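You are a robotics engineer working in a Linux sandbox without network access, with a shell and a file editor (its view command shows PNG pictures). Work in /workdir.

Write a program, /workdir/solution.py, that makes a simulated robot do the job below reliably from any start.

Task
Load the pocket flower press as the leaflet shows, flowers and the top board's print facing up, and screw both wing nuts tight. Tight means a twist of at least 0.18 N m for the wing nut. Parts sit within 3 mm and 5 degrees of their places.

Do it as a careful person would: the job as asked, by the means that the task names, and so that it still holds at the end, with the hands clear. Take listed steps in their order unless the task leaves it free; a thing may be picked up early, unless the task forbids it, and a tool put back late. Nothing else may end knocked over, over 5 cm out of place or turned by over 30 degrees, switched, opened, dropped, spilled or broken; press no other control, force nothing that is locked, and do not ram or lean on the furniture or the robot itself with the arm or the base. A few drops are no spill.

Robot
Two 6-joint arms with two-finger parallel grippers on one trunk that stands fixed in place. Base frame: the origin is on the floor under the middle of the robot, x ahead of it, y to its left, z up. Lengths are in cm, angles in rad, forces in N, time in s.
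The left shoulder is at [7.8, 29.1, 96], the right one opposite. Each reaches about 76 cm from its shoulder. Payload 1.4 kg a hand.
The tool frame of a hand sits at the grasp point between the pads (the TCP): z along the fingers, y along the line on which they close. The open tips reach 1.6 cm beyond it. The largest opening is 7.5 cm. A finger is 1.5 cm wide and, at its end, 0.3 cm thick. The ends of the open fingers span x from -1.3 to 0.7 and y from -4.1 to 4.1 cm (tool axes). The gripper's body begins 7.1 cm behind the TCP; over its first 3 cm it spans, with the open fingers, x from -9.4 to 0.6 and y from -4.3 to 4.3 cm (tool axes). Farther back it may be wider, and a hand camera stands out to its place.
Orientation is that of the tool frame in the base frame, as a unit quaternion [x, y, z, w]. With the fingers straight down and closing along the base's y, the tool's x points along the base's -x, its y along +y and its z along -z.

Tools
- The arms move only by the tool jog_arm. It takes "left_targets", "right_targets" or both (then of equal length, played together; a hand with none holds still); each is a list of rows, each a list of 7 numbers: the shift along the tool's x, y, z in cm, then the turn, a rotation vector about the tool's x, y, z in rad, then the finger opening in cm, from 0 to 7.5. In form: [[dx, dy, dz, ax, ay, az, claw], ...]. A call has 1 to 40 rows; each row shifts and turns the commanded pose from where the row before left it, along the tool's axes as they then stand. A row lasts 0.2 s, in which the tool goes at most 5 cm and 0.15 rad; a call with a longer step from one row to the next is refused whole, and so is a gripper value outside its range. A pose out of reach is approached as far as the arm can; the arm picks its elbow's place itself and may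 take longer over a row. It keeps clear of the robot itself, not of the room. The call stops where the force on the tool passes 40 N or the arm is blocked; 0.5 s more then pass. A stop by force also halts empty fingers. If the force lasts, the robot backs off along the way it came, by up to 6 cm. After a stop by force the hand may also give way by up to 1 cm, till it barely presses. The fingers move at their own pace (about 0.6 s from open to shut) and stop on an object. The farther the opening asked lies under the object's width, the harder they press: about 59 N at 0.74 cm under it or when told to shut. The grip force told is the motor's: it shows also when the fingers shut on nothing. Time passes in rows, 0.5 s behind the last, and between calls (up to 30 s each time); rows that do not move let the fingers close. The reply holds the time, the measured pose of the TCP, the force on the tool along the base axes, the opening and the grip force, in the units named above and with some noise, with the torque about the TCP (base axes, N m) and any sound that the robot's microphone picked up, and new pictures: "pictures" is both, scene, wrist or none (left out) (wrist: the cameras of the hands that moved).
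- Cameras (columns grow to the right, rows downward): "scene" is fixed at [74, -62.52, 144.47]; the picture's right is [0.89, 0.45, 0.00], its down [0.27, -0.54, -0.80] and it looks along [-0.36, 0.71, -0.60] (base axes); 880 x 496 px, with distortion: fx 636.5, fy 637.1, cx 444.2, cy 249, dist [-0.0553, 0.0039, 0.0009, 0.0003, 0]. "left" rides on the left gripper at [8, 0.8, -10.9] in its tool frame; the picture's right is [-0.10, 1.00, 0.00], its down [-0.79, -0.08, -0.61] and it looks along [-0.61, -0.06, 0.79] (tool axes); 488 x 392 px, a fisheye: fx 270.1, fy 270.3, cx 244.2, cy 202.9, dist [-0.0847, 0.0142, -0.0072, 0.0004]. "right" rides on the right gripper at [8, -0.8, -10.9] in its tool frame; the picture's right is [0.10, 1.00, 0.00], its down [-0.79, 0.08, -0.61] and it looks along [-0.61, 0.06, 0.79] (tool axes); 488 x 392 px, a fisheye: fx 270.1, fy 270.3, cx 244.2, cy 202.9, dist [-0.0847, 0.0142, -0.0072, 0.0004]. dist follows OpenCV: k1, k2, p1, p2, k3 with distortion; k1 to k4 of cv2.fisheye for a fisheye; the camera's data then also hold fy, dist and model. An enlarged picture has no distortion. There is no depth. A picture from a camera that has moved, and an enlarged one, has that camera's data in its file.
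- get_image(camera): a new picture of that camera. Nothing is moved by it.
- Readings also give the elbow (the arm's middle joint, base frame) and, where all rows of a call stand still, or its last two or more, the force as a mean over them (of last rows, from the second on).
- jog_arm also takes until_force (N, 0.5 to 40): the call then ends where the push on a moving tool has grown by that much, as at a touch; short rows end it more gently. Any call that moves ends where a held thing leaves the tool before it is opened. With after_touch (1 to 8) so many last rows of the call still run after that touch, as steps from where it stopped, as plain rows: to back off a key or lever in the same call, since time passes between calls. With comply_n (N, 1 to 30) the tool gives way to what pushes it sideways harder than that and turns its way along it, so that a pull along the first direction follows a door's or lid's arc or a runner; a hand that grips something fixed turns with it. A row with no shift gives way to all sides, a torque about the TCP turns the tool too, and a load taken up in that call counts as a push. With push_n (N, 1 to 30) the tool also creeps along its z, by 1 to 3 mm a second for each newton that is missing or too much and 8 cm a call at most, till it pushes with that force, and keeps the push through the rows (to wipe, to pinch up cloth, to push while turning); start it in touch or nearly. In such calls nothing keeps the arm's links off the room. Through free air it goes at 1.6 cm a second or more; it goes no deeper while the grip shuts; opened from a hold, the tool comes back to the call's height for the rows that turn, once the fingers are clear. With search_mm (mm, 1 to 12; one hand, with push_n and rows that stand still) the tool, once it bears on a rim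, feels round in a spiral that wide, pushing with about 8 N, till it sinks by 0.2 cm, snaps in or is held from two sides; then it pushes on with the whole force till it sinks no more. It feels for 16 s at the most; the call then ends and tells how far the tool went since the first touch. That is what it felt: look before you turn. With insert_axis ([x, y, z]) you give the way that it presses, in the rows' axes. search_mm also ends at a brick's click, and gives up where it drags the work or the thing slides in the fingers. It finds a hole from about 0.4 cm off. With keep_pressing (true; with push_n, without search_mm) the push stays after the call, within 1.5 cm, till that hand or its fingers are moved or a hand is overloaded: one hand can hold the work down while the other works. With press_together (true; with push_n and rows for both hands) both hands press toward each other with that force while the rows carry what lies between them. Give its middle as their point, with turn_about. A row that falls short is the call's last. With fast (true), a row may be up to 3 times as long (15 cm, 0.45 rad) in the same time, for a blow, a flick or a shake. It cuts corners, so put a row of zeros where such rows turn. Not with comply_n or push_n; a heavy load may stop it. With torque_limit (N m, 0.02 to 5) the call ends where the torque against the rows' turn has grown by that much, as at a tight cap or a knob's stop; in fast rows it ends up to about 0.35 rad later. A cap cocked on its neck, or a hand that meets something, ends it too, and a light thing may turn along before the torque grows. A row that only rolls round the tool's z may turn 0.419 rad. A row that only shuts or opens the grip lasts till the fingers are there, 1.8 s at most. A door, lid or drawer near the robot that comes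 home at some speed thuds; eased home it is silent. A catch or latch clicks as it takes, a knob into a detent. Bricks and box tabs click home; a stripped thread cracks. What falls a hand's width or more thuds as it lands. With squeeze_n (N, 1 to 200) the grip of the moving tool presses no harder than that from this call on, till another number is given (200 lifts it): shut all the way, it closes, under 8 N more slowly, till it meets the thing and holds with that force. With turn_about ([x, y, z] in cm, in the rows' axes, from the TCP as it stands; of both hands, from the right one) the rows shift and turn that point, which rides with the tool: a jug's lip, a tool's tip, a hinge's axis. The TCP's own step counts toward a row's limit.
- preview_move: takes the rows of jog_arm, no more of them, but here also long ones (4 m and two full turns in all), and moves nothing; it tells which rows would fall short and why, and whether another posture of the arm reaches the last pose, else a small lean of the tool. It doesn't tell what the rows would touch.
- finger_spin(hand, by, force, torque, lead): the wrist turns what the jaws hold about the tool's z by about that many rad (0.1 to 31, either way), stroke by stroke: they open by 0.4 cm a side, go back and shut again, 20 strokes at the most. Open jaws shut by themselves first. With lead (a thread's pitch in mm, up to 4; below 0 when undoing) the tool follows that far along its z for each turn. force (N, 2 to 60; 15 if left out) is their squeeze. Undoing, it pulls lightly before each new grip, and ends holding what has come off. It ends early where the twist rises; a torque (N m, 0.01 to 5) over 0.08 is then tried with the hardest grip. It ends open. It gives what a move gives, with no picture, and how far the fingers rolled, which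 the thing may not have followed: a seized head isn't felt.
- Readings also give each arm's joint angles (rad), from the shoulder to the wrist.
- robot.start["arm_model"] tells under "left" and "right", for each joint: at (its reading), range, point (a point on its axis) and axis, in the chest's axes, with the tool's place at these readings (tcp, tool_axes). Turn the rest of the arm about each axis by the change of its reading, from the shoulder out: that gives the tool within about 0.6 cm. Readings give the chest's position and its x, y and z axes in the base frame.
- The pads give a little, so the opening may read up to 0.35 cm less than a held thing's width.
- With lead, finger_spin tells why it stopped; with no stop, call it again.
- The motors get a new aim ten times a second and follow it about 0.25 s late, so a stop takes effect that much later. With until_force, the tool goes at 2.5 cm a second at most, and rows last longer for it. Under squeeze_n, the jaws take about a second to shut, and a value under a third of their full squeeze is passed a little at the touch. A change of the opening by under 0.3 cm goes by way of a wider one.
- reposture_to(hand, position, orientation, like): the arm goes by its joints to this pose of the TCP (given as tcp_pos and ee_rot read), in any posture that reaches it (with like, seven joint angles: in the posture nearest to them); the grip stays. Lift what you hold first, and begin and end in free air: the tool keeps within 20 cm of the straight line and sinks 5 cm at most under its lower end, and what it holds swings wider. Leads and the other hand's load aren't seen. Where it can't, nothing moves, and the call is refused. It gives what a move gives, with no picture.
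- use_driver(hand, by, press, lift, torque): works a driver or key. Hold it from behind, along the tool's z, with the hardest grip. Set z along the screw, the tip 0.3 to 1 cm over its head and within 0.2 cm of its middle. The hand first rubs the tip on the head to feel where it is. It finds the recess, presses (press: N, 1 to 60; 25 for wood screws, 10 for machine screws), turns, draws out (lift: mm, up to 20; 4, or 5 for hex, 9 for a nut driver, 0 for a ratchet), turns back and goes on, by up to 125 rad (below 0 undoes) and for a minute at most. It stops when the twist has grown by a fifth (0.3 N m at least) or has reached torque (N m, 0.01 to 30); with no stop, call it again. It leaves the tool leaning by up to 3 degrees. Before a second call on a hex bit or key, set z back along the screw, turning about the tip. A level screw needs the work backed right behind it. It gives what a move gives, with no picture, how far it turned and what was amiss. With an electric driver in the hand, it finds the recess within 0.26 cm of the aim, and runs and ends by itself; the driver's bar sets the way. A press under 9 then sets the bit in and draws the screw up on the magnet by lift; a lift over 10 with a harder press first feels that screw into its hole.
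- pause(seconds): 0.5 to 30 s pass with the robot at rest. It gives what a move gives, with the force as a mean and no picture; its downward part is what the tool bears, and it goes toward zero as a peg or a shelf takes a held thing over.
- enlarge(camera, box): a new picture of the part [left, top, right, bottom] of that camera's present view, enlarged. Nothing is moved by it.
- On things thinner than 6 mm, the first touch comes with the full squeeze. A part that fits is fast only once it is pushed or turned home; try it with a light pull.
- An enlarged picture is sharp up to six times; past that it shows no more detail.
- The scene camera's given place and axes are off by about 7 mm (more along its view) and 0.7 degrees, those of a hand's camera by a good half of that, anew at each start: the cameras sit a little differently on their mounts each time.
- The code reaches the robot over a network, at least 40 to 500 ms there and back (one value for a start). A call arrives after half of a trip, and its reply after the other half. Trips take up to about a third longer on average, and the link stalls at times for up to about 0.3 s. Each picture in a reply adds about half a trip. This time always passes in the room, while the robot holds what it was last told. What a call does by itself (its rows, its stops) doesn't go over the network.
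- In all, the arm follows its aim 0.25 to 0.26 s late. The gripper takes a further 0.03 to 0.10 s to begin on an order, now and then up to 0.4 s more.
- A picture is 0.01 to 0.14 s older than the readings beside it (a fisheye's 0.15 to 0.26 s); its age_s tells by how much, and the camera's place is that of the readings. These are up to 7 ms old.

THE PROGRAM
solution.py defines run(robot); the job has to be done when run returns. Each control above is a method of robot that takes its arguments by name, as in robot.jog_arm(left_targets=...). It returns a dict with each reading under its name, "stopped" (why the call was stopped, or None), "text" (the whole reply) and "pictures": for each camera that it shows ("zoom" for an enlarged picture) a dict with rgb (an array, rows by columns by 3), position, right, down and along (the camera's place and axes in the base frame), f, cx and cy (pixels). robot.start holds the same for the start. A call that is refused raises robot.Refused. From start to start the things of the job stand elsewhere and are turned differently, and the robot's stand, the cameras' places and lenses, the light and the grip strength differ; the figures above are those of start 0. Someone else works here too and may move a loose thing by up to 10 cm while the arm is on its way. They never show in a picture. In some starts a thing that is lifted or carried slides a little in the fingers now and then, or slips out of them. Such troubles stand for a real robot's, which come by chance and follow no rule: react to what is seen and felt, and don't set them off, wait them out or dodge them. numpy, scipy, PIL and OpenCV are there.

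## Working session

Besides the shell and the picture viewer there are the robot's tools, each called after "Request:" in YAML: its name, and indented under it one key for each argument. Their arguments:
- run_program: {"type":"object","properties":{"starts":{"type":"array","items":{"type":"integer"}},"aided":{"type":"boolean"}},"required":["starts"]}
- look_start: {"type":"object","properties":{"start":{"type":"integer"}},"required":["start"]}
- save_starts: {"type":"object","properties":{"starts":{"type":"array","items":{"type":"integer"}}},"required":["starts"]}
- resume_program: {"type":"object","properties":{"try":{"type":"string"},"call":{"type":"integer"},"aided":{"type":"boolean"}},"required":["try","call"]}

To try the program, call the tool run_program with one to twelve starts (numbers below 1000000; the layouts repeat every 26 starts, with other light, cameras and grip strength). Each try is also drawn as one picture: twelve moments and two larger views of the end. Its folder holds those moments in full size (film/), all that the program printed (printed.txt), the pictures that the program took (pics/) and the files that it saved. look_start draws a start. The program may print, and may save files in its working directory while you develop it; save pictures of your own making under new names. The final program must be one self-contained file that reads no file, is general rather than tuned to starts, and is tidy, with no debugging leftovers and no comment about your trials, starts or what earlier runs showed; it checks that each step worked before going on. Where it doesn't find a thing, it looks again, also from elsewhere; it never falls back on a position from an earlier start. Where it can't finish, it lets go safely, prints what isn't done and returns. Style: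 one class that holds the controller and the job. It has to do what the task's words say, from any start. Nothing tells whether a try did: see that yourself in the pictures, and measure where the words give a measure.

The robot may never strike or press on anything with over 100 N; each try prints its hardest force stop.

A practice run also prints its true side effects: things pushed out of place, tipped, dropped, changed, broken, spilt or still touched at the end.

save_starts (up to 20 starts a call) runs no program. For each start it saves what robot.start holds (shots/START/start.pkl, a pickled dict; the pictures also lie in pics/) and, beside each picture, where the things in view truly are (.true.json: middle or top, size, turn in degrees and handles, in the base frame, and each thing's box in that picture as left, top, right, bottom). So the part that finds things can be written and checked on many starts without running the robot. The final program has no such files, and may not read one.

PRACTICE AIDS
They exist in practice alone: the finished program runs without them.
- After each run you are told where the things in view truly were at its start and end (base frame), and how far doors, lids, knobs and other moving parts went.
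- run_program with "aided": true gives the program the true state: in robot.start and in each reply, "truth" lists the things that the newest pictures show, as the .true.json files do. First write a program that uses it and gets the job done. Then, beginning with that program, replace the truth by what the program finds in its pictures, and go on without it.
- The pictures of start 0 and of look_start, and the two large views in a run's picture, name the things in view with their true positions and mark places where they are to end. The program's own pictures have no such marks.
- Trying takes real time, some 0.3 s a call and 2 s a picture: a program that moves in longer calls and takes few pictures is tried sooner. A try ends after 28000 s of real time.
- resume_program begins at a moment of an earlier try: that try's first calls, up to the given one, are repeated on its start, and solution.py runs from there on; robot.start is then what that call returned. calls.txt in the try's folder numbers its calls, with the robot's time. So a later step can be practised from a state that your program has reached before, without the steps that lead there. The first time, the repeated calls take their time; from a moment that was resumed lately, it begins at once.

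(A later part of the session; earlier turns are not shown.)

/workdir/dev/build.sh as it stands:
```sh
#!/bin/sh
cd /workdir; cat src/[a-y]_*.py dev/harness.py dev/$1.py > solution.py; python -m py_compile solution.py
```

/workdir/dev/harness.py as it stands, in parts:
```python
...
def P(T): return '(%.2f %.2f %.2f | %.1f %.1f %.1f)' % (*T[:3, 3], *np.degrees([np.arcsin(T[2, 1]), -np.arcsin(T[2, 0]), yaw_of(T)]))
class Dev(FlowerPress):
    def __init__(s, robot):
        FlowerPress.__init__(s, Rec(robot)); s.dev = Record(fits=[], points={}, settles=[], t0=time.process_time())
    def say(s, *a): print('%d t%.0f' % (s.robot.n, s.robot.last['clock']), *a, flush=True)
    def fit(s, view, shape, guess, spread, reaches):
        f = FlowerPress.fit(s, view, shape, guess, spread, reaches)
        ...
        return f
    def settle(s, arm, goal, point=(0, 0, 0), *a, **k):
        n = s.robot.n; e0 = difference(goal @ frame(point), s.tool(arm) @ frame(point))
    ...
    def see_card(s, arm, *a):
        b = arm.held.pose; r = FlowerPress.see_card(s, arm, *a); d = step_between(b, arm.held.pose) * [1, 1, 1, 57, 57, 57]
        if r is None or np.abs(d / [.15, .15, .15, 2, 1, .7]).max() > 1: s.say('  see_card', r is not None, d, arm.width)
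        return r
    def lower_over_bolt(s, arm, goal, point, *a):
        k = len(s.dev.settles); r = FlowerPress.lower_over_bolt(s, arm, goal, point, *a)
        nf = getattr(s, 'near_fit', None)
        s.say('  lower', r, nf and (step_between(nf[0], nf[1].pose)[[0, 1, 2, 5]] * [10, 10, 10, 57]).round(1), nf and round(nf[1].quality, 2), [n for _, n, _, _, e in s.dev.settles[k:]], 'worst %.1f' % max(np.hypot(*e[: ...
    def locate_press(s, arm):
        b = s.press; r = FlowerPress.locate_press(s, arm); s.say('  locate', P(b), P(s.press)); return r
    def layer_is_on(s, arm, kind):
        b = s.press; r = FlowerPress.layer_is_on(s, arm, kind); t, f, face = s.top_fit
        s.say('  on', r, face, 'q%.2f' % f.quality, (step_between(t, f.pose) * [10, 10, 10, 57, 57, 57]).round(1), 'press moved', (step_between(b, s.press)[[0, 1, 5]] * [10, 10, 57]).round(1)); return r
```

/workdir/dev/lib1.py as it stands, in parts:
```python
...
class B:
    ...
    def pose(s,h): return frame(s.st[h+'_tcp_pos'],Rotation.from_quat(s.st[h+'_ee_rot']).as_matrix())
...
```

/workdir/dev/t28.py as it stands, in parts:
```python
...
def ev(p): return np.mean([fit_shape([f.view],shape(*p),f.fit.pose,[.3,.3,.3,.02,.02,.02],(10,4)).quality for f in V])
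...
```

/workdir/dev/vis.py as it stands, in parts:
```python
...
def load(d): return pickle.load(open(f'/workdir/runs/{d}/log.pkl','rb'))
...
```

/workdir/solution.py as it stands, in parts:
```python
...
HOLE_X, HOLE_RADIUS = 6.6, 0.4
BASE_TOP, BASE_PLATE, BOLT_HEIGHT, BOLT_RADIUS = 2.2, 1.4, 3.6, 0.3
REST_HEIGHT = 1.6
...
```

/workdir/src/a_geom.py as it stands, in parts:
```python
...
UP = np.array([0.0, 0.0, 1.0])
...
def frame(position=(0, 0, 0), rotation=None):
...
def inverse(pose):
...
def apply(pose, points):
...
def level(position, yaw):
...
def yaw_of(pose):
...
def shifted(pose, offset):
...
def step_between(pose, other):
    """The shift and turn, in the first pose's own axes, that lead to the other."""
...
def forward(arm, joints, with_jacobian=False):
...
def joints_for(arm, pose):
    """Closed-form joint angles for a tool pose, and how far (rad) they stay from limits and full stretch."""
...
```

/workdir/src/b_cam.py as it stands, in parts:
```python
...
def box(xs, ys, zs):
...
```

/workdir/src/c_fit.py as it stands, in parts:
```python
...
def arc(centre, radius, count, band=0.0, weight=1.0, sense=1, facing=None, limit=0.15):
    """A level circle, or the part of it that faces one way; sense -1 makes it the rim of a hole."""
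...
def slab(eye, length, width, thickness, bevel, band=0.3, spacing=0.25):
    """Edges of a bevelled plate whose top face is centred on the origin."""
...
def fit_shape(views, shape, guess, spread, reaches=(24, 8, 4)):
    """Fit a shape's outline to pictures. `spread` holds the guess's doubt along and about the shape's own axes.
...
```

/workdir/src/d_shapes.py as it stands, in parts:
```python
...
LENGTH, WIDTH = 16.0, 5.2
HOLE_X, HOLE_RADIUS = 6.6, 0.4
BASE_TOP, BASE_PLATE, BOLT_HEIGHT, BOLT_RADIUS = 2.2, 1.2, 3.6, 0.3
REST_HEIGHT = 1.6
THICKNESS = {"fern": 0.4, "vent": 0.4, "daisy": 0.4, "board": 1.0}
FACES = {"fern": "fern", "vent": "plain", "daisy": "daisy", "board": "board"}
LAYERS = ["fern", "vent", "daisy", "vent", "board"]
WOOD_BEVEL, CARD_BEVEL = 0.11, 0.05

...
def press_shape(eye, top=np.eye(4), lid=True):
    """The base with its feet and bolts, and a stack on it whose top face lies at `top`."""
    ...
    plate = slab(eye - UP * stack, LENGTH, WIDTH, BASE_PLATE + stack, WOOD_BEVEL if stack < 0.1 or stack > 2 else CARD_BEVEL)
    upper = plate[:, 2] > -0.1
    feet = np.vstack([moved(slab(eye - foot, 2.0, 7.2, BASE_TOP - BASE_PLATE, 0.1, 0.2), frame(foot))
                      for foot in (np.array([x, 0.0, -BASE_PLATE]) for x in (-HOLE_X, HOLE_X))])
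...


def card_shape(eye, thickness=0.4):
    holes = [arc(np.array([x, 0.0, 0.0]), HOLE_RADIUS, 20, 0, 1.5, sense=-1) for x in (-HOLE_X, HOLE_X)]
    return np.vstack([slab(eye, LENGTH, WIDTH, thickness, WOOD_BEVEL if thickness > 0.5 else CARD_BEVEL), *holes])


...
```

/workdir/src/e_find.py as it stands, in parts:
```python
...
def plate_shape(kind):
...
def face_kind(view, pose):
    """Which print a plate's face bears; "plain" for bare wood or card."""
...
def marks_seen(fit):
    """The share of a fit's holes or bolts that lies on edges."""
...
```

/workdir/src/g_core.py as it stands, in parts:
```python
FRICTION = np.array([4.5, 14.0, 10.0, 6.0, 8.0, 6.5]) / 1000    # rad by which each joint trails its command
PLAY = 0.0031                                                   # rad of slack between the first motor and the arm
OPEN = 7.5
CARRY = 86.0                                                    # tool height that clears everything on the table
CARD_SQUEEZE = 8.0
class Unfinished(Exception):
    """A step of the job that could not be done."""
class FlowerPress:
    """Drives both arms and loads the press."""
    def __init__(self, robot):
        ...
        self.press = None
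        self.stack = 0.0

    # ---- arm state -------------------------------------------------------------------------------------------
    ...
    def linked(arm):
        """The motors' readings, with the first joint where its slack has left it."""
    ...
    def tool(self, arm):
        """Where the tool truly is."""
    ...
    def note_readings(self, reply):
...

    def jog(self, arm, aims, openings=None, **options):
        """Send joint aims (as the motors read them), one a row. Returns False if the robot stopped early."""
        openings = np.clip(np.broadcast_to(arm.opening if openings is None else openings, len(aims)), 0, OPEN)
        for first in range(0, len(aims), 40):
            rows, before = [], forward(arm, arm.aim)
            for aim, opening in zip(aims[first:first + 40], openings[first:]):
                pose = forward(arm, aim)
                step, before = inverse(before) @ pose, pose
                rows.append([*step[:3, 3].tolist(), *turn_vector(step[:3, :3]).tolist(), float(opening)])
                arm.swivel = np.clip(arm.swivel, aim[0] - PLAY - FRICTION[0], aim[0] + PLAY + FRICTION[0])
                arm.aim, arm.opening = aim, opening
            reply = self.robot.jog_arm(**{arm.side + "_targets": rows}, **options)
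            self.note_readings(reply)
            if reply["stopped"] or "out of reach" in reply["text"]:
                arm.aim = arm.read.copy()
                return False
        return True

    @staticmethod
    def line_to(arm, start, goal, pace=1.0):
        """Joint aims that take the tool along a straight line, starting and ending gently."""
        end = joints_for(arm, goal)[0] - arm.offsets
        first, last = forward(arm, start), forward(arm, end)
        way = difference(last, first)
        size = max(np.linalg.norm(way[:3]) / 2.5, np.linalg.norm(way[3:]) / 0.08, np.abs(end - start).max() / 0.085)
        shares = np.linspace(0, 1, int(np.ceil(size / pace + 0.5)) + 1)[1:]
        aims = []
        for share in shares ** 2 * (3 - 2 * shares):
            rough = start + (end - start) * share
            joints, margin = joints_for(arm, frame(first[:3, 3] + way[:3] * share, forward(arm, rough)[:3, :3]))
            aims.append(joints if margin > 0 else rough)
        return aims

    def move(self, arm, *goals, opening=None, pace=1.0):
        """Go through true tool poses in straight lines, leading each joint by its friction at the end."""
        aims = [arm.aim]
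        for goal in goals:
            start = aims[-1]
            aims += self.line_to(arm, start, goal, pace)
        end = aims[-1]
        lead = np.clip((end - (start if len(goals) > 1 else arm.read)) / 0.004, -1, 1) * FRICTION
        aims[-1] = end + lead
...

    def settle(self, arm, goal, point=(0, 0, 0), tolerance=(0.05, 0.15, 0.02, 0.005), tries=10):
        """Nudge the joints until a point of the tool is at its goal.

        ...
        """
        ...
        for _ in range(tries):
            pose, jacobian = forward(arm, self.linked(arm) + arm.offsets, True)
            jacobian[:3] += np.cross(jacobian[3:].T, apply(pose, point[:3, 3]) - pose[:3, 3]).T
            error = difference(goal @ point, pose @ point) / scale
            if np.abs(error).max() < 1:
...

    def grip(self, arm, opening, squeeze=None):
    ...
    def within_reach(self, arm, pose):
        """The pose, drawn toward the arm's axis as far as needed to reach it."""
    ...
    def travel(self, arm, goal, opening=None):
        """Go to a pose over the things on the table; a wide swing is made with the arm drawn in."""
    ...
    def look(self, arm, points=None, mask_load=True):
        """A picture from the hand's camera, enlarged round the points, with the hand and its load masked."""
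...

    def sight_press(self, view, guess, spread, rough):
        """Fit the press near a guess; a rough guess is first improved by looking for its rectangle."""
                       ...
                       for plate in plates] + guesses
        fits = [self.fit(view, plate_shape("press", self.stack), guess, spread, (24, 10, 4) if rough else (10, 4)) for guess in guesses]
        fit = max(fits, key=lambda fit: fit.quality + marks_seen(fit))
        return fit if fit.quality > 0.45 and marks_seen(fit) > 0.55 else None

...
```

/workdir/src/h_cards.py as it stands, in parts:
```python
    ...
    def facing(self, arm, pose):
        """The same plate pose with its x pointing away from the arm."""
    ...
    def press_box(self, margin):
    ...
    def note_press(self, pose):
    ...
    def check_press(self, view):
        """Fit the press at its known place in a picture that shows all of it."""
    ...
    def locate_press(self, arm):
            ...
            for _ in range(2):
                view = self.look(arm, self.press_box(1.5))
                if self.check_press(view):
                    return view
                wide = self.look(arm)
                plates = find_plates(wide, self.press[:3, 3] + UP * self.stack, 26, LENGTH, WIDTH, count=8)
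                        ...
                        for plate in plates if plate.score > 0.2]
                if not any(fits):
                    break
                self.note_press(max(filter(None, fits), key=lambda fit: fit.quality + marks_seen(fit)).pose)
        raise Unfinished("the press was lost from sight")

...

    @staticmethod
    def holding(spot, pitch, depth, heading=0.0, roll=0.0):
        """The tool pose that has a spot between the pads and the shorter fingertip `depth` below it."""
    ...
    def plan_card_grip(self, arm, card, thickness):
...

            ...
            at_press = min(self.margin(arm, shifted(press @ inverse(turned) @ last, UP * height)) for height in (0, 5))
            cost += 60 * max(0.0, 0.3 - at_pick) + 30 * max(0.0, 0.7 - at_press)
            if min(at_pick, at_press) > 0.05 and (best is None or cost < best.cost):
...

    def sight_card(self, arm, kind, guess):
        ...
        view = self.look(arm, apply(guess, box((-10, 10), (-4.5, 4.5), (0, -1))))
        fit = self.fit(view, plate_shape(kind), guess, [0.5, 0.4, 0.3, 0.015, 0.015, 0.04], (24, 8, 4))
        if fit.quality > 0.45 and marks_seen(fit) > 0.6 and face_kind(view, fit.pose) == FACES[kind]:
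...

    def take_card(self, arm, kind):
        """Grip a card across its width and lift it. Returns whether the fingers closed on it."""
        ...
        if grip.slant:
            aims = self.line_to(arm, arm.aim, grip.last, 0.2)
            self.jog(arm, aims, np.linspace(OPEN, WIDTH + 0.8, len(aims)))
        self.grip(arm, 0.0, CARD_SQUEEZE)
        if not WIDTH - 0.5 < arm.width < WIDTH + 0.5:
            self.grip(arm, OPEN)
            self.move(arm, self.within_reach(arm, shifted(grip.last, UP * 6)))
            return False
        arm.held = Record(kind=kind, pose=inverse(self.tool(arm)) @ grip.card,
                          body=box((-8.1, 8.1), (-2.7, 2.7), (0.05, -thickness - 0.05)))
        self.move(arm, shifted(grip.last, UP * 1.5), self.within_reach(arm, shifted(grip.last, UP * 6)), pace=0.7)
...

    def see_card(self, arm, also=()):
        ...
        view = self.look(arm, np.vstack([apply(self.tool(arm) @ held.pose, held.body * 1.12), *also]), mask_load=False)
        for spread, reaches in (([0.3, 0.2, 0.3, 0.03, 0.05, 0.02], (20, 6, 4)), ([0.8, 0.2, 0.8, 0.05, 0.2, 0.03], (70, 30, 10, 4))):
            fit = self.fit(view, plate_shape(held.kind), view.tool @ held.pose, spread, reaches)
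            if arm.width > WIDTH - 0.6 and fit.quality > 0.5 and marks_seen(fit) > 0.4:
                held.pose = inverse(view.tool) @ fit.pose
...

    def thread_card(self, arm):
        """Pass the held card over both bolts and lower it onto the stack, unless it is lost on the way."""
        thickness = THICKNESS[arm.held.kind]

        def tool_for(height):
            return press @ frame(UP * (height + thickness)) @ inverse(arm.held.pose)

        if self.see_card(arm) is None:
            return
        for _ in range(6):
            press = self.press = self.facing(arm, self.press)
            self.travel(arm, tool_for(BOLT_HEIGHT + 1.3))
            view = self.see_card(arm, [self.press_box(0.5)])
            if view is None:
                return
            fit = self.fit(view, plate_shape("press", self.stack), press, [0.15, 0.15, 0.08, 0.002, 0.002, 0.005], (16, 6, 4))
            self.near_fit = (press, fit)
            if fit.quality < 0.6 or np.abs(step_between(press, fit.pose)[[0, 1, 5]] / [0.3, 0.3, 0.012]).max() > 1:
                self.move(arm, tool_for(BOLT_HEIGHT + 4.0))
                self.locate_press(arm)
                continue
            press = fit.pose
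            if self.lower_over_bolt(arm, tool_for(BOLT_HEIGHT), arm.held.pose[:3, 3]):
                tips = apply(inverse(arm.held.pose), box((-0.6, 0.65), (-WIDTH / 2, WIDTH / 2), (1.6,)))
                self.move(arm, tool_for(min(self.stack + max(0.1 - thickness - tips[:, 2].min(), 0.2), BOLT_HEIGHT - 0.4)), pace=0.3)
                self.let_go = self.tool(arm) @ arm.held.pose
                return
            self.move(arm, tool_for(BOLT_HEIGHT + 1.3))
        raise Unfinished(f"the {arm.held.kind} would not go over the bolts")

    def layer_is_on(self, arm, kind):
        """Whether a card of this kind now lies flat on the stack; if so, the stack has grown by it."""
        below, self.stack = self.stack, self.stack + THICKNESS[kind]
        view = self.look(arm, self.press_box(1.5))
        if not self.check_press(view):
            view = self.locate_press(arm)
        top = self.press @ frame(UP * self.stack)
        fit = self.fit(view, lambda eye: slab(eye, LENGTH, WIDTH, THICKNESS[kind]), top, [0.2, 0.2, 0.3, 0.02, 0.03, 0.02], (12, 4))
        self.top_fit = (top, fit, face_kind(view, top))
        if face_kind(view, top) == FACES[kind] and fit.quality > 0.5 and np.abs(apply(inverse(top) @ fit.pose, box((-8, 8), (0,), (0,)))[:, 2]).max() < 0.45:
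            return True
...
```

```bash
cd /workdir/dev; python - <<'E'
s=open('t28.py').read()
s=s[:s.index("p=[1.3")]+'''
p=[1.4,.1,2.2,7.2,6.6,.1,3.6]
for k,vals in ((0,(1.4,1.45,1.5)),(2,(2.2,2.3,2.4))):
    r=[ev(p[:k]+[x]+p[k+1:]) for x in vals]; print(k,vals,np.round(r,3).tolist(),flush=True)
V=[]
for run in ('011_start12','011_start19','009_start2','011_start2'):
    V+=[f for f in load(run)['fits'] if f.who.split('/')[1] in('see_card','sight_card') and f.fit.quality>.7][:7]
for f in V: v=f.view; v.image=v.rgb.astype(np.float32)+12; v.hidden=v.hidden.astype(np.float32)
for c,r in ((0,.4),(.02,.4),(.04,.4),(.06,.4),(.02,.38),(.02,.42)):
    sh=lambda eye:np.vstack([slab(eye,16,5.2,.4,c)]+[arc(np.array([x,0,0]),r,20,0,1.5,sense=-1) for x in(-6.6,6.6)])
    print(c,r,np.mean([fit_shape([f.view],sh,f.fit.pose,[.3,.3,.3,.02,.02,.02],(4,4)).quality for f in V]).round(3))
'''
exec(s)
E
```

```text
20
0 (1.4, 1.45, 1.5) [0.758, 0.759, 0.747]
2 (2.2, 2.3, 2.4) [0.758, 0.75, 0.741]
0 0.4 0.797
0.02 0.4 0.8
0.04 0.4 0.795
0.06 0.4 0.785
0.02 0.38 0.81
0.02 0.42 0.759
```

```bash
cd /workdir; python - <<'E'
p='src/d_shapes.py'; s=open(p).read()
s=s.replace("= 2.2, 1.2, 3.6, 0.3","= 2.2, 1.4, 3.6, 0.3").replace("0.11, 0.05","0.1, 0.02").replace("HOLE_RADIUS = 6.6, 0.4","HOLE_RADIUS = 6.6, 0.385")
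s=s.replace("plate[:, 2] > -0.1","plate[:, 2] > -0.15").replace("slab(eye - foot, 2.0, 7.2, BASE_TOP - BASE_PLATE, 0.1, 0.2)","slab(eye - foot, 2.2, 7.2, BASE_TOP - BASE_PLATE, WOOD_BEVEL, 0.2)")
s=s.replace('''def card_shape(eye, thickness=0.4):
    holes = [arc(np.array([x, 0.0, 0.0]), HOLE_RADIUS, 20, 0, 1.5, sense=-1) for x in (-HOLE_X, HOLE_X)]
    return np.vstack([slab(eye, LENGTH, WIDTH, thickness, WOOD_BEVEL if thickness > 0.5 else CARD_BEVEL), *holes])''','''def card_shape(eye, thickness=0.4, holes=(-HOLE_X, HOLE_X)):
    rims = [arc(np.array([x, 0.0, 0.0]), HOLE_RADIUS, 20, 0, 1.5, sense=-1) for x in holes]
    return np.vstack([slab(eye, LENGTH, WIDTH, thickness, WOOD_BEVEL if thickness > 0.5 else CARD_BEVEL), *rims])''')
open(p,'w').write(s)

p='src/g_core.py'; s=open(p).read()
s=s.replace("""        self.stack = 0.0
""","""        self.top = np.eye(4)

    @property
    def stack(self):
        return self.top[2, 3]
""")
a=s.index("    def jog("); b=s.index("    @staticmethod\n    def line_to")
s=s[:a]+'''    def jog(self, arm, aims, openings=None, **options):
        """Send joint aims (as the motors read them), one a row. Returns False if the robot stopped early."""
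        openings = np.clip(np.broadcast_to(arm.opening if openings is None else openings, len(aims)), 0, OPEN)
        plan, start = [], arm.aim
        for aim, opening in zip(aims, openings):
            step = step_between(forward(arm, start), forward(arm, aim))
            parts = int(max(np.linalg.norm(step[:3]) / 4.7, np.linalg.norm(step[3:]) / 0.14)) + 1
            plan += [(start + (aim - start) * (k + 1) / parts, float(opening)) for k in range(parts)]
            start = aim
        for first in range(0, len(plan), 40):
            rows = []
            for aim, opening in plan[first:first + 40]:
                rows.append([*step_between(forward(arm, arm.aim), forward(arm, aim)).tolist(), opening])
                arm.swivel = np.clip(arm.swivel, aim[0] - PLAY - FRICTION[0], aim[0] + PLAY + FRICTION[0])
                arm.aim, arm.opening = aim, opening
            reply = self.robot.jog_arm(**{arm.side + "_targets": rows}, **options)
            self.note_readings(reply)
            if reply["stopped"] or "out of reach" in reply["text"]:
                arm.aim = arm.read.copy()
                return False
        return True

    def follow(self, arm, path, openings=None):
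        """Take the joints along a path, each led by its friction, and ease off at the end."""
        aims, lead = [], np.zeros(6)
        for before, joints in zip([arm.read] + path, path):
            lead = np.clip(lead + (joints - before) / 0.004, -1, 1)
            aims.append(joints + lead * FRICTION)
        if np.ndim(openings):
            openings = [*openings, openings[-1], openings[-1]]
        return self.jog(arm, aims + [aims[-1], path[-1]], openings)

'''+s[b:]
a=s.index("    def move("); b=s.index("    def settle(")
s=s[:a]+'''    def move(self, arm, *goals, opening=None, pace=1.0):
        """Go through true tool poses in straight lines."""
        path = [arm.read]
        for goal in goals:
            path += self.line_to(arm, path[-1], goal, pace)
        return self.follow(arm, path[1:], opening)

'''+s[b:]
s=s.replace('plate_shape("press", self.stack), guess, spread, (24, 10, 4) if rough else (10, 4))','self.press_outline, guess, spread, (24, 10, 4) if rough else (14, 6, 4))')
s=s.replace('''    def sight_press(self''','''    def press_outline(self, eye):
        return press_shape(eye, self.top)

    def sight_press(self''')
s=s.replace("fit.quality > 0.45 and marks_seen(fit) > 0.55 else None","fit.quality > 0.45 and fit.quality + marks_seen(fit) > 1.05 else None")
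open(p,'w').write(s)

p='src/h_cards.py'; s=open(p).read()
s=s.replace("guess, [0.5, 0.4, 0.3, 0.015, 0.015, 0.04], (24, 8, 4))","guess, [0.7, 0.5, 0.5, 0.025, 0.025, 0.04], (36, 16, 6, 4))")
s=s.replace("""            aims = self.line_to(arm, arm.aim, grip.last, 0.2)
            self.jog(arm, aims, np.linspace(OPEN, WIDTH + 0.8, len(aims)))
        self.grip(arm, 0.0, CARD_SQUEEZE)
        if not WIDTH - 0.5 < arm.width < WIDTH + 0.5:
            self.grip(arm, OPEN)
            self.move(arm, self.within_reach(arm, shifted(grip.last, UP * 6)))
            return False
        arm.held = Record(kind=kind, pose=inverse(self.tool(arm)) @ grip.card,
""","""            path = self.line_to(arm, arm.read, grip.last, 0.3)
            self.follow(arm, path, np.linspace(OPEN, WIDTH + 1.0, len(path)))
            self.settle(arm, grip.last, tolerance=(0.25, 0.15, 0.02, 0.02), tries=3)
        self.grip(arm, 0.0, CARD_SQUEEZE)
        if not WIDTH - 0.4 < arm.width < WIDTH + 0.08:
            self.let_go(arm)
            self.seen.append(Record(kind=kind, pose=grip.card, merit=9.0))
            return False
        arm.held = Record(kind=kind, pose=inverse(self.tool(arm)) @ grip.card, origin=grip.last,
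""")
s=s.replace('''    def take_card(self''','''    def let_go(self, arm, opening=OPEN):
        """Open the fingers and lift the hand clear."""
        self.grip(arm, opening)
        arm.held, here = None, self.tool(arm)
        self.move(arm, self.within_reach(arm, shifted(here, UP * 2)), self.within_reach(arm, shifted(here, UP * max(CARRY + 1 - here[2, 3], 2.5))))

    def put_back(self, arm):
        """Return what the hand may still hold to where it was taken."""
        if arm.width > 0.2:
            self.travel(arm, shifted(arm.held.origin, UP * 0.3))

    def take_card(self''')
a=s.index("    def thread_card("); 
s=s[:a]+'''    def thread_card(self, arm):
        """Pass the held card over both bolts and lower it onto the stack. Returns False if that could not be done."""
        thickness = THICKNESS[arm.held.kind]

        def tool_for(height, ahead=0.0):
            return press @ frame((ahead, 0, height + thickness)) @ inverse(arm.held.pose)

        for _ in range(6):
            press = self.press = self.facing(arm, self.press)
            eye = apply(inverse(arm.held.pose), arm.mount[:3, 3])
            hidden_from = -8 + (-8 - eye[0]) * (BOLT_HEIGHT + 1.3 - self.stack) / (eye[2] + thickness)
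            self.travel(arm, self.within_reach(arm, tool_for(BOLT_HEIGHT + 1.3, np.clip(-3.5 - hidden_from, 0, 4.5))))
            view = self.see_card(arm, [self.press_box(0.8)])
            if view is None:
                return False
            fit = self.fit(view, self.press_outline, press, [0.2, 0.2, 0.15, 0.008, 0.008, 0.005], (16, 6, 4))
            self.near_fit = (press, fit)
            if fit.quality < 0.5 or np.abs(step_between(press, fit.pose)[[0, 1, 5]] / [0.4, 0.4, 0.017]).max() > 1:
                self.move(arm, self.within_reach(arm, tool_for(BOLT_HEIGHT + 4.0)))
                self.locate_press(arm)
                continue
            press = fit.pose
            if self.lower_over_bolt(arm, tool_for(BOLT_HEIGHT), arm.held.pose[:3, 3]):
                tips = apply(inverse(arm.held.pose), box((-0.6, 0.65), (-WIDTH / 2, WIDTH / 2), (1.6,)))
                self.move(arm, tool_for(min(self.stack + max(0.1 - thickness - tips[:, 2].min(), 0.2), BOLT_HEIGHT - 0.4)), pace=0.3)
                return True
            self.move(arm, tool_for(BOLT_HEIGHT + 1.3))
        return False

    def layer_is_on(self, arm, kind):
        """Whether a card of this kind now lies flat on the stack; if so, it is the stack's new top."""
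        below, self.top = self.top, frame(UP * (self.stack + THICKNESS[kind]))
        view = self.look(arm, self.press_box(1.5))
        if not self.check_press(view):
            view = self.locate_press(arm)
        base = self.fit(view, lambda eye: press_shape(eye, self.top, lid=False), self.press, [0.1, 0.1, 0.1, 0.006, 0.006, 0.006], (6, 4))
        card = self.fit(view, lambda eye: card_shape(eye, THICKNESS[kind], ()), base.pose @ self.top, [0.2, 0.2, 0.3, 0.02, 0.03, 0.02], (12, 4))
        lie = inverse(base.pose) @ card.pose
        self.top_fit = (base.pose @ self.top, card, face_kind(view, card.pose))
        flat = np.abs(apply(lie, box((-8, 8), (0,), (0,)))[:, 2] - self.stack).max() < 0.35
        if not (flat and card.quality > 0.5 and face_kind(view, card.pose) == FACES[kind]):
            self.top = below
            return False
        card = self.fit(view, lambda eye: card_shape(eye, THICKNESS[kind], ()), base.pose @ self.top, [0.08, 0.08, 0.01, 0.001, 0.001, 0.008], (6, 4))
        lie = inverse(base.pose) @ card.pose
        self.note_press(base.pose)
        self.top = level(np.r_[lie[:2, 3], self.stack], yaw_of(lie))
        return True

    def lay(self, kind):
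        arm = self.left
        for _ in range(7):
            if not self.take_card(arm, kind):
                continue
            if self.see_card(arm) is None or not self.thread_card(arm):
                self.put_back(arm)
            self.let_go(arm)
            if self.layer_is_on(arm, kind):
                return
        raise Unfinished(f"the {kind} could not be laid")
'''
s=s.replace('''        view = self.look(arm, self.press_box(1.5))
        if not self.check_press(view):
            view = self.locate_press(arm)
''','''        near = np.linalg.norm((self.tool(arm) - self.press)[:2, 3]) < 9
        view = near and self.look(arm, self.press_box(1.5))
        if not (near and self.check_press(view)):
            view = self.locate_press(arm)
''')
s=s.replace("([0.8, 0.2, 0.8, 0.05, 0.2, 0.03], (70, 30, 10, 4))","([0.8, 0.3, 0.8, 0.06, 0.2, 0.08], (80, 40, 12, 4))")
s=s.replace("60 * max(0.0, 0.3 - at_pick)","60 * max(0.0, 0.3 - at_pick) + 100 * max(0.0, 0.15 - at_pick)")
open(p,'w').write(s)
p='dev/harness.py'; s=open(p).read()
s=s.replace("s.say('  on', r, face, 'q%.2f' % f.quality, (step_between(t, f.pose) * [10, 10, 10, 57, 57, 57]).round(1), 'press moved', (step_between(b, s.press)[[0, 1, 5]] * [10, 10, 57]).round(1))","s.say('  on', r, face, 'q%.2f' % f.quality, F(step_between(t, f.pose)), 'top', F(step_between(np.eye(4), s.top), [0, 1, 5]), 'moved', F(step_between(b, s.press), [0, 1, 5]))")
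s=s.replace("(step_between(nf[0], nf[1].pose)[[0, 1, 2, 5]] * [10, 10, 10, 57]).round(1)","F(step_between(nf[0], nf[1].pose))")
s=s.replace("class Dev(","def F(d, k=range(6)): return '[' + ' '.join('%.1f' % (d[i] * (10 if i < 3 else 57.3)) for i in k) + ']'\nclass Dev(")
s=s.replace("def say(s, *a): print('%d t%.0f' % (s.robot.n, s.robot.last['clock']), *a, flush=True)","def say(s, *a): print(s.robot.n, *a, flush=True)")
open(p,'w').write(s)
E
dev/build.sh e6
```

```text
(no output)
```

Request:
run_program:
  starts: [2,19]
  aided: true

```text
start 2: the program ran to its end; ended at 356 s after 211 calls; force stops 0; side effects: none; picture: runs/012_start2/film.png
truly, at the start (base frame, cm): pocket press base middle [43.1, 6.4, 78.9], turned -46.0 degrees; fern blotter middle [60.9, -2.6, 77.8], turned -42.0 degrees; vent card middle [49.5, 12.4, 77.8], turned -48.0 degrees; daisy blotter middle [35.5, 31.0, 77.8], turned -34.0 degrees; vent card middle [32.2, 2.6, 77.8], turned -46.0 degrees; top board middle [43.9, 37.9, 78.1], turned -49.0 degrees; thick washer middle [51.3, -12.6, 78.0], turned -58.0 degrees; thick washer middle [54.3, -17.3, 78.0], turned -58.0 degrees; wing nut middle [55.1, -10.2, 77.7], turned -58.0 degrees; wing nut middle [58.1, -15.0, 77.7], turned -58.0 degrees; paper cup middle [30.9, 49.4, 80.5], turned 135.0 degrees; drying rest middle [35.5, 31.0, 76.8], turned -34.0 degrees; petal card middle [44.2, 51.2, 76.1], turned 133.0 degrees; drying rest middle [43.9, 37.9, 76.8], turned -49.0 degrees; waxed sheet middle [26.9, 24.0, 76.0], turned 135.0 degrees; ruled pad middle [3.3, 56.9, 76.2], turned 138.0 degrees
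truly, at the end (base frame, cm): pocket press base middle [42.8, 6.6, 78.9], turned -46.0 degrees; fern blotter middle [42.8, 6.7, 78.4], turned -46.0 degrees; vent card middle [42.8, 6.7, 78.8], turned -46.0 degrees; daisy blotter middle [42.7, 6.6, 79.2], turned -46.0 degrees; vent card middle [42.8, 6.7, 79.6], turned -46.0 degrees; top board middle [42.8, 6.7, 80.3], turned -46.0 degrees; thick washer middle [51.3, -12.6, 78.0], turned -58.0 degrees; thick washer middle [54.3, -17.3, 78.0], turned -58.0 degrees; wing nut middle [55.1, -10.2, 77.7], turned -58.0 degrees; wing nut middle [58.1, -15.0, 77.7], turned -58.0 degrees; drying rest middle [49.5, 12.4, 76.8], turned -48.0 degrees; drying rest middle [32.2, 2.6, 76.8], turned -46.0 degrees; waxed sheet middle [26.9, 24.0, 76.0], turned 135.0 degrees; drying rest middle [35.5, 31.0, 76.8], turned -34.0 degrees; drying rest middle [60.9, -2.6, 76.8], turned -42.0 degrees; peg board middle [54.7, -13.8, 77.0], turned -58.0 degrees
CP card0 20 27 take fern True p27 r0 s0 b6.3 w 5.18 [-0.04  0.12 -0.3 ]
44   lower True [0.7 -1.2 -0.4 -0.0 0.2 -0.0] 0.8 [5, 2, 3, 3] worst 0.7
48   on True fern q0.89 [0.7 -0.9 -0.5 -0.1 -0.4 0.0] top [0.1 -0.9 0.0] moved [-3.5 -1.0 -0.0]
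CP card1 48 54 take vent True p9 r0 s0 b2.5 w 5.15 [ 0.26  0.14 -0.04]
55   see_card True [ 0.12 -0.1   0.07  0.03  0.11  1.12] 5.15
76   lower False [1.9 1.1 0.9 0.0 -0.4 0.0] 0.75 [8, 4, 3, 3] worst 2.5
79   see_card True [ 0.   -0.01 -0.04  0.2   1.03 -0.11] 5.15
93   lower True [2.0 1.2 0.8 -0.0 -0.4 0.0] 0.78 [9, 1, 3, 0] worst 0.3
97   on True plain q0.78 [-0.1 -0.5 0.3 0.4 0.7 -0.0] top [0.2 -0.5 -0.0] moved [1.5 0.8 0.0]
CP card2 97 105 take daisy True p9 r0 s0 b2.5 w 5.18 [-0.    0.05  0.01]
124   lower True [-0.5 0.8 -0.3 -0.2 0.4 0.1] 0.82 [10, 1, 1, 3] worst 0.8
128   on True daisy q0.88 [-0.7 -0.8 0.5 -0.2 0.6 -0.0] top [-0.5 -0.9 0.0] moved [-0.6 -0.4 -0.1]
CP card3 128 136 take vent True p9 r0 s0 b2.5 w 5.15 [-0.03  0.02 -0.12]
160   lower False [-0.3 1.1 0.4 -0.1 0.1 0.1] 0.84 [10, 4, 3, 3] worst 1.3
176   lower True [0.3 1.6 0.2 -0.0 -0.1 0.1] 0.83 [3, 4, 3, 2] worst 0.5
180   on True plain q0.82 [-0.8 0.0 0.3 -0.1 0.5 0.0] top [-0.6 0.0 0.0] moved [0.0 0.1 -0.0]
CP card4 180 191 take board True p9 r0 s0 b2.5 w 5.18 [0.07 0.11 0.1 ]
207   lower True [-0.5 0.4 0.1 -0.2 0.1 0.1] 0.79 [2, 4, 3, 3] worst 1.4
211   on True board q0.78 [-1.7 0.8 0.9 0.3 0.3 0.1] top [-1.4 0.8 0.1] moved [-0.8 0.0 -0.0]
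CP stacked 211 cpu 25 calls 211 clock 355

start 19: the program ran to its end; ended at 138 s after 76 calls; force stops 0; side effects: none; picture: runs/012_start19/film.png
truly, at the start (base frame, cm): pocket press base middle [44.4, 6.8, 78.9], turned -34.0 degrees; fern blotter middle [68.8, -0.8, 77.8], turned -71.0 degrees; vent card middle [52.2, 14.9, 77.8], turned -45.0 degrees; daisy blotter middle [36.3, 33.0, 77.8], turned -50.0 degrees; vent card middle [31.2, 1.5, 77.8], turned -36.0 degrees; top board middle [44.6, 37.2, 78.1], turned -45.0 degrees; thick washer middle [48.1, -13.7, 78.0], turned -11.0 degrees; thick washer middle [53.6, -14.8, 78.0], turned -11.0 degrees; wing nut middle [49.0, -9.4, 77.7], turned -11.0 degrees; wing nut middle [53.7, -11.3, 77.7], turned -179.0 degrees; drying rest middle [31.2, 1.5, 76.8], turned -36.0 degrees; waxed sheet middle [26.9, 24.0, 76.0], turned 135.0 degrees; drying rest middle [36.3, 33.0, 76.8], turned -50.0 degrees; drying rest middle [52.2, 14.9, 76.8], turned -45.0 degrees; drying rest middle [44.6, 37.2, 76.8], turned -45.0 degrees; peg board middle [51.3, -12.1, 77.0], turned -11.0 degrees
truly, at the end (base frame, cm): pocket press base middle [44.4, 6.8, 78.9], turned -34.0 degrees; fern blotter middle [44.4, 7.0, 80.3], turned -33.0 degrees; vent card middle [52.2, 14.9, 77.8], turned -45.0 degrees; daisy blotter middle [36.3, 33.0, 77.8], turned -50.0 degrees; vent card middle [31.2, 1.5, 77.8], turned -36.0 degrees; top board middle [44.6, 37.2, 78.1], turned -45.0 degrees; thick washer middle [48.1, -13.7, 78.0], turned -11.0 degrees; thick washer middle [53.6, -14.8, 78.0], turned -11.0 degrees; wing nut middle [49.0, -9.4, 77.7], turned -11.0 degrees; wing nut middle [53.7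, -11.3, 77.7], turned -179.0 degrees; waxed sheet middle [26.9, 24.0, 76.0], turned 135.0 degrees; drying rest middle [31.2, 1.5, 76.8], turned -36.0 degrees; drying rest middle [36.3, 33.0, 76.8], turned -50.0 degrees; drying rest middle [52.2, 14.9, 76.8], turned -45.0 degrees; drying rest middle [44.6, 37.2, 76.8], turned -45.0 degrees; paper cup middle [30.9, 49.4, 80.5], turned 135.0 degrees
CP card0 20 35 take fern True p45 r0 s27 b6.3 w 5.23 [0.1  0.02 0.31]
36   see_card True [ 1.16 -0.52  0.08 -0.   -0.17 -4.07] 5.23
50   lower True [-0.9 1.2 1.0 -0.2 0.3 0.4] 0.7 [2, 4, 2, 3] worst 0.5
76 UNFINISHED the press was lost from sight
cpu 36 calls 76 clock 137
```

```bash
cd /workdir/dev; python - <<'E'
from vis import *
for run,lo,hi in (('012_start2',57,93),('012_start2',139,176),('012_start19',37,52)):
  L=load(run)
  for n,k,r,e0,e in L['settles']:
    if lo<=n<=hi: print(n,k,r,e0*[10,10,10,57,57,57],e*[10,10,10,57,57,57])
  print()
E
python t23.py 012_start2 59 77 | cut -c1-190 | awk '{$1=$1};1' | sed 's/read \[[^]]*\]//'; python fits.py 012_start19 4 0.85 36-58
```

```text
58 8 True [ 2.5  -0.74  1.21 -0.24 -0.01  0.08] [ 0.31 -0.36  0.04 -0.27  0.44  0.04]
66 4 False [ 0.31 -0.36 -2.26 -0.27  0.44  0.04] [ 1.99 -1.44  1.88 -0.32  0.37  0.04]
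70 3 False [ 1.99 -1.44 -0.52 -0.32  0.37  0.04] [ 1.24 -0.81 -0.44 -0.08  0.92  0.05]
73 3 False [ 1.24 -0.81 -3.24 -0.08  0.92  0.05] [ 0.95 -0.6  -2.88 -0.16  1.01  0.01]
80 9 True [ 1.95 -0.29  1.96 -0.2  -0.04 -0.16] [ 0.28 -0.19  0.8  -0.73  0.59  0.03]
89 1 True [ 0.28 -0.19 -1.5  -0.73  0.59  0.03] [ 0.16  0.05 -0.29 -0.61  0.72  0.02]
90 3 False [ 0.16  0.05 -2.69 -0.61  0.72  0.02] [-0.03 -0.04  2.48 -0.51  0.97  0.01]
93 0 True [-0.03 -0.04 -0.32 -0.51  0.97  0.01] [-0.03 -0.04 -0.32 -0.51  0.97  0.01]

140 10 False [ 2.33  0.25  1.24  0.01 -0.04  0.3 ] [ 0.5  -0.33  0.63 -0.16  0.52 -0.06]
150 4 False [ 0.5  -0.33 -1.67 -0.16  0.52 -0.06] [ 0.73 -1.07  1.08 -0.21  0.76 -0.08]
154 3 False [ 0.73 -1.07 -1.32 -0.21  0.76 -0.08] [ 0.45 -0.86 -0.68 -0.12  0.89 -0.08]
157 3 False [ 0.45 -0.86 -3.48 -0.12  0.89 -0.08] [ 0.58 -0.99 -3.09 -0.15  0.87 -0.07]
164 3 True [ 2.39 -0.53  1.21 -0.23 -0.1  -0.13] [-0.22  0.18 -0.8  -0.39  0.74  0.12]
167 4 False [-0.22  0.18 -3.1  -0.39  0.74  0.12] [ 0.53  0.06  1.12 -0.23  0.83  0.15]
171 3 False [ 0.53  0.06 -1.28 -0.23  0.83  0.15] [ 0.34  0.19  0.26 -0.1   1.02  0.13]
174 2 True [ 0.34  0.19 -2.54 -0.1   1.02  0.13] [ 0.5  -0.19  0.27 -0.1   1.22  0.12]

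39 2 True [ 2.42 -1.24  3.18 -0.41 -0.75 -0.03] [-0.18  0.33  0.06 -0.1   0.06 -0.01]
41 4 False [-0.18  0.33 -2.24 -0.1   0.06 -0.01] [ 0.24  0.12  0.62 -0.31 -0.13  0.08]
45 2 True [ 0.24  0.12 -1.78 -0.31 -0.13  0.08] [ 0.48  0.05 -0.15 -0.3  -0.33  0.11]
47 3 False [ 0.48  0.05 -2.95 -0.3  -0.33  0.11] [ 0.11  0.32 -0.78 -0.3  -0.33  0.13]

59  push-prev [ -0. 0. -0. -16. 12. 0.] end-prev [ -0. 0. -0. -10. 4. 0.] moved [ 0. 0. 2. -18. 5. 0.] marg 0.75
60  push-prev [ -1. 0. -16. 24. -9. 0.] end-prev [-1. 0. -6. 20. -1. 0.] moved [ 1. 0. 0. 12. 0. 0.] marg 0.74
61  push-prev [ 1. 1. -20. 13. -11. 0.] end-prev [ 1. 1. -7. 9. -1. 0.] moved [ 0. 0. -2. 4. -2. 0.] marg 0.74
62  push-prev [ 0. 0. -0. -6. -0. 0.] end-prev [ 0. 0. -0. -2. -0. 0.] moved [ 2. 0. 7. -12. 0. 0.] marg 0.74
63  push-prev [ -1. 15. -36. 22. 8. 0.] end-prev [ -1. 1. -19. 18. 1. 0.] moved [ -2. 0. -12. 8. 6. 0.] marg 0.73
64  push-prev [ 1. -0. -6. 13. -10. 0.] end-prev [ 1. -0. -6. 9. -5. 0.] moved [2. 0. 0. 2. 0. 0.] marg 0.74
65  push-prev [ 0. 0. -5. 10. -12. 0.] end-prev [ 0. 0. -5. 6. -5. 0.] moved [0. 0. 0. 4. 0. 0.] marg 0.74
66  push-prev [ 1. 0. -5. -1. -14. 0.] end-prev [ 1. 0. -5. 2. -5. 0.] moved [-2. 0. 0. -2. -4. 0.] marg 0.74
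67  push-prev [ 1. 20. 0. -11. -9. 0.] end-prev [ 1. 6. 0. -5. -1. 0.] moved [ 2. 0. 5. -11. 2. 0.] marg 0.74
68  push-prev [ 0. 1. -0. 7. -13. -0.] end-prev [ 0. 1. -0. 3. -3. -0.] moved [ 0. 0. 4. -5. -2. 0.] marg 0.75
69  push-prev [ 0. 0. 0. 14. -11. 0.] end-prev [ 0. 0. 0. 9. -1. 0.] moved [ 0. 0. 1. 4. -3. 0.] marg 0.75
70  push-prev [ 0. 0. 0. -0. 9. 0.] end-prev [0. 0. 0. 3. 2. 0.] moved [-2. 0. 7. -4. 3. 0.] marg 0.75
71  push-prev [ 0. 16. 1. -17. -9. -0.] end-prev [ 0. 2. 1. -11. -1. -0.] moved [ 4. -1. 4. -3. 2. 2.] marg 0.77
72  push-prev [ -0. 20. -1. -24. -11. -0.] end-prev [ -0. 2. -1. -16. -0. -0.] moved [-2. 0. 2. -4. 0. -2.] marg 0.78
73  push-prev [ 1. -1. -0. -30. -11. 0.] end-prev [ 1. -1. -0. -20. -1. 0.] moved [ 0. -4. 5. -9. 0. 0.] marg 0.78
74  push-prev [ 1. 22. 0. -16. -8. 1.] end-prev [ 1. 8. 0. -10. -0. 1.] moved [-2. 0. 0. 0. 0. 0.] marg 0.78
75  push-prev [ 1. 33. 0. -26. -11. 0.] end-prev [ 1. 15. 0. -18. -1. 0.] moved [ 4. 0. 0. -1. 2. 2.] marg 0.79
76  push-prev [ 0. 45. 0. -35. -15. 0.] end-prev [ 0. 22. 0. -25. -1. 0.] moved [0. 2. 0. 0. 0. 0.] marg 0.80
77  push-prev [-12. -19. -65. 78. -21. -8.] end-prev [ -8. -5. -55. 72. -13. -3.] moved [ -7. -5. -33. 61. -16. -2.] marg 0.70
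```

View /workdir/dev/a.png

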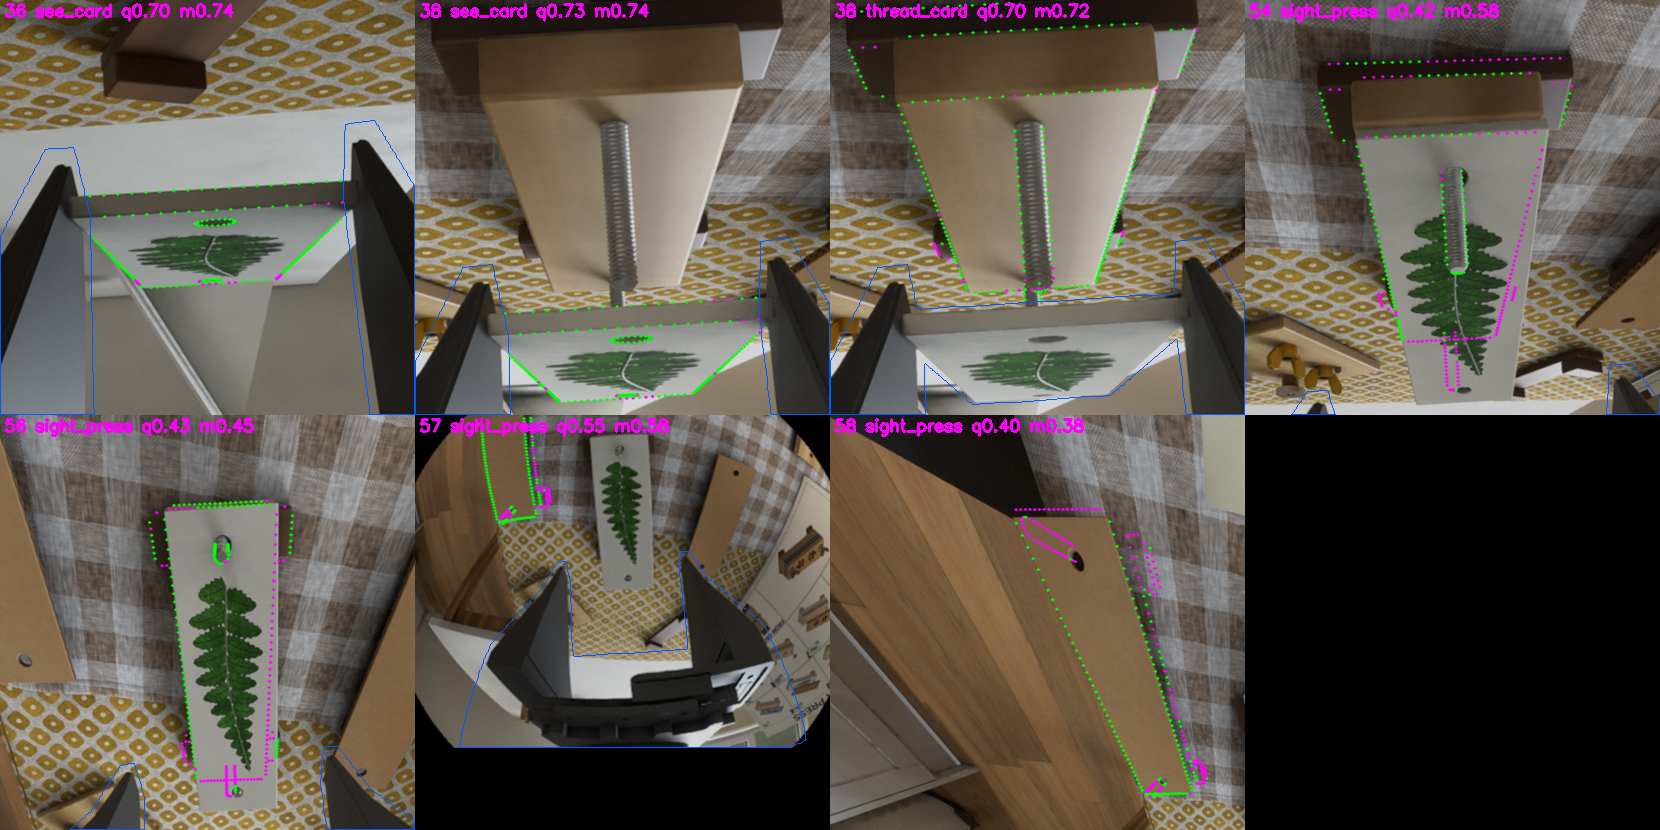

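```bash
cd /workdir; python - <<'E'
p='src/g_core.py'; s=open(p).read()
s=s.replace('''    def settle(self''','''    def jacobian_at(self, arm, point):
        """The true tool pose, and how the joints shift a point of the tool and turn it."""
        pose, jacobian = forward(arm, self.linked(arm) + arm.offsets, True)
        jacobian[:3] += np.cross(jacobian[3:].T, apply(pose, point) - pose[:3, 3]).T
        return pose, jacobian

    def feel_down(self, arm, point, depth, radius, twist=0.0, rows=26):
        """Sink while the wrist circles a point of the tool, so that a hole there finds the bolt under it."""
        pose, jacobian = self.jacobian_at(arm, point)
        sink = joints_for(arm, shifted(pose, -UP * depth))[0] - joints_for(arm, pose)[0]
        wrist, path = np.linalg.inv(jacobian[[0, 1, 5]][:, 3:]), []
        for row in range(1, rows + 1):
            size, angle = min(row / (0.6 * rows), 1.0, (rows - row) / 2), row * 1.1
            sway = wrist @ [radius * np.cos(angle), radius * np.sin(angle), twist * np.sin(0.62 * angle)]
            path.append(arm.read + sink * min(1.25 * row / rows, 1.0) + np.r_[0, 0, 0, sway * size])
        self.follow(arm, path)

    def settle(self''')
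s=s.replace('''            pose, jacobian = forward(arm, self.linked(arm) + arm.offsets, True)
            jacobian[:3] += np.cross(jacobian[3:].T, apply(pose, point[:3, 3]) - pose[:3, 3]).T
''','''            pose, jacobian = self.jacobian_at(arm, point[:3, 3])
''')
open(p,'w').write(s)

p='src/h_cards.py'; s=open(p).read()
a=s.index("    def lower_over_bolt("); b=s.index("    def thread_card(")
s=s[:a]+'''    def lower_card(self, arm, goal, press):
        """Bring the card down over the bolts; `goal` is the tool's pose as they just meet. Returns whether it went on."""
        middle = arm.held.pose[:3, 3]
        self.move(arm, shifted(goal, UP * 0.45), pace=0.5)
        self.settle(arm, shifted(goal, UP * 0.35), middle, (0.06, 0.15, 0.015, 0.005), tries=7)
        self.feel_down(arm, middle, apply(self.tool(arm), middle)[2] - apply(goal, middle)[2] + 1.1, 0.13, 0.008)
        if self.see_card(arm) is None:
            return False
        holes = apply(inverse(press) @ self.tool(arm) @ arm.held.pose, box((-HOLE_X, HOLE_X), (0,), (-THICKNESS[arm.held.kind],)))
        self.holes = holes - [[-HOLE_X, 0, BOLT_HEIGHT], [HOLE_X, 0, BOLT_HEIGHT]]
        return holes[:, 2].max() < BOLT_HEIGHT - 0.35

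'''+s[b:]
s=s.replace("if self.lower_over_bolt(arm, tool_for(BOLT_HEIGHT), arm.held.pose[:3, 3]):","if self.lower_card(arm, tool_for(BOLT_HEIGHT), press):")
s=s.replace("""            self.move(arm, tool_for(BOLT_HEIGHT + 1.3))
        return False""","""            self.move(arm, shifted(self.tool(arm), UP * 2.5), pace=0.5)
        return False""")
s=s.replace("fit.quality > 0.5 and marks_seen(fit) > 0.4:","fit.quality > 0.5 and fit.quality + marks_seen(fit) > 0.95:")
s=s.replace("""                if not any(fits):
                    break
                self.note_press(max(filter(None, fits), key=lambda fit: fit.quality + marks_seen(fit)).pose)
""","""                fits = [fit for fit in fits if fit and fit.shown > 0.8 and marks_seen(fit) > 0.6]
                if not fits:
                    break
                self.note_press(max(fits, key=lambda fit: fit.quality + marks_seen(fit)).pose)
""")
open(p,'w').write(s)
p='dev/harness.py'; s=open(p).read()
a=s.index("    def lower_over_bolt("); b=s.index("    def locate_press(")
s=s[:a]+'''    def lower_card(s, arm, *a):
        r = FlowerPress.lower_card(s, arm, *a); nf = s.near_fit; _, n, _, _, e = s.dev.settles[-1]
        s.say('  lower', r, F(step_between(nf[0], nf[1].pose)), 'q%.2f' % nf[1].quality, 'settle', n, F(e, [0, 1]), 'holes', *[F(h, [0, 1, 2]) for h in getattr(s, 'holes', [])]); return r
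'''+s[b:]
s=s.replace("np.abs(d / [.15, .15, .15, 2, 1, .7])","np.abs(d / [.2, .2, .2, 2, 1.5, 1])")
open(p,'w').write(s)
E
dev/build.sh e6
```

```text
(no output)
```

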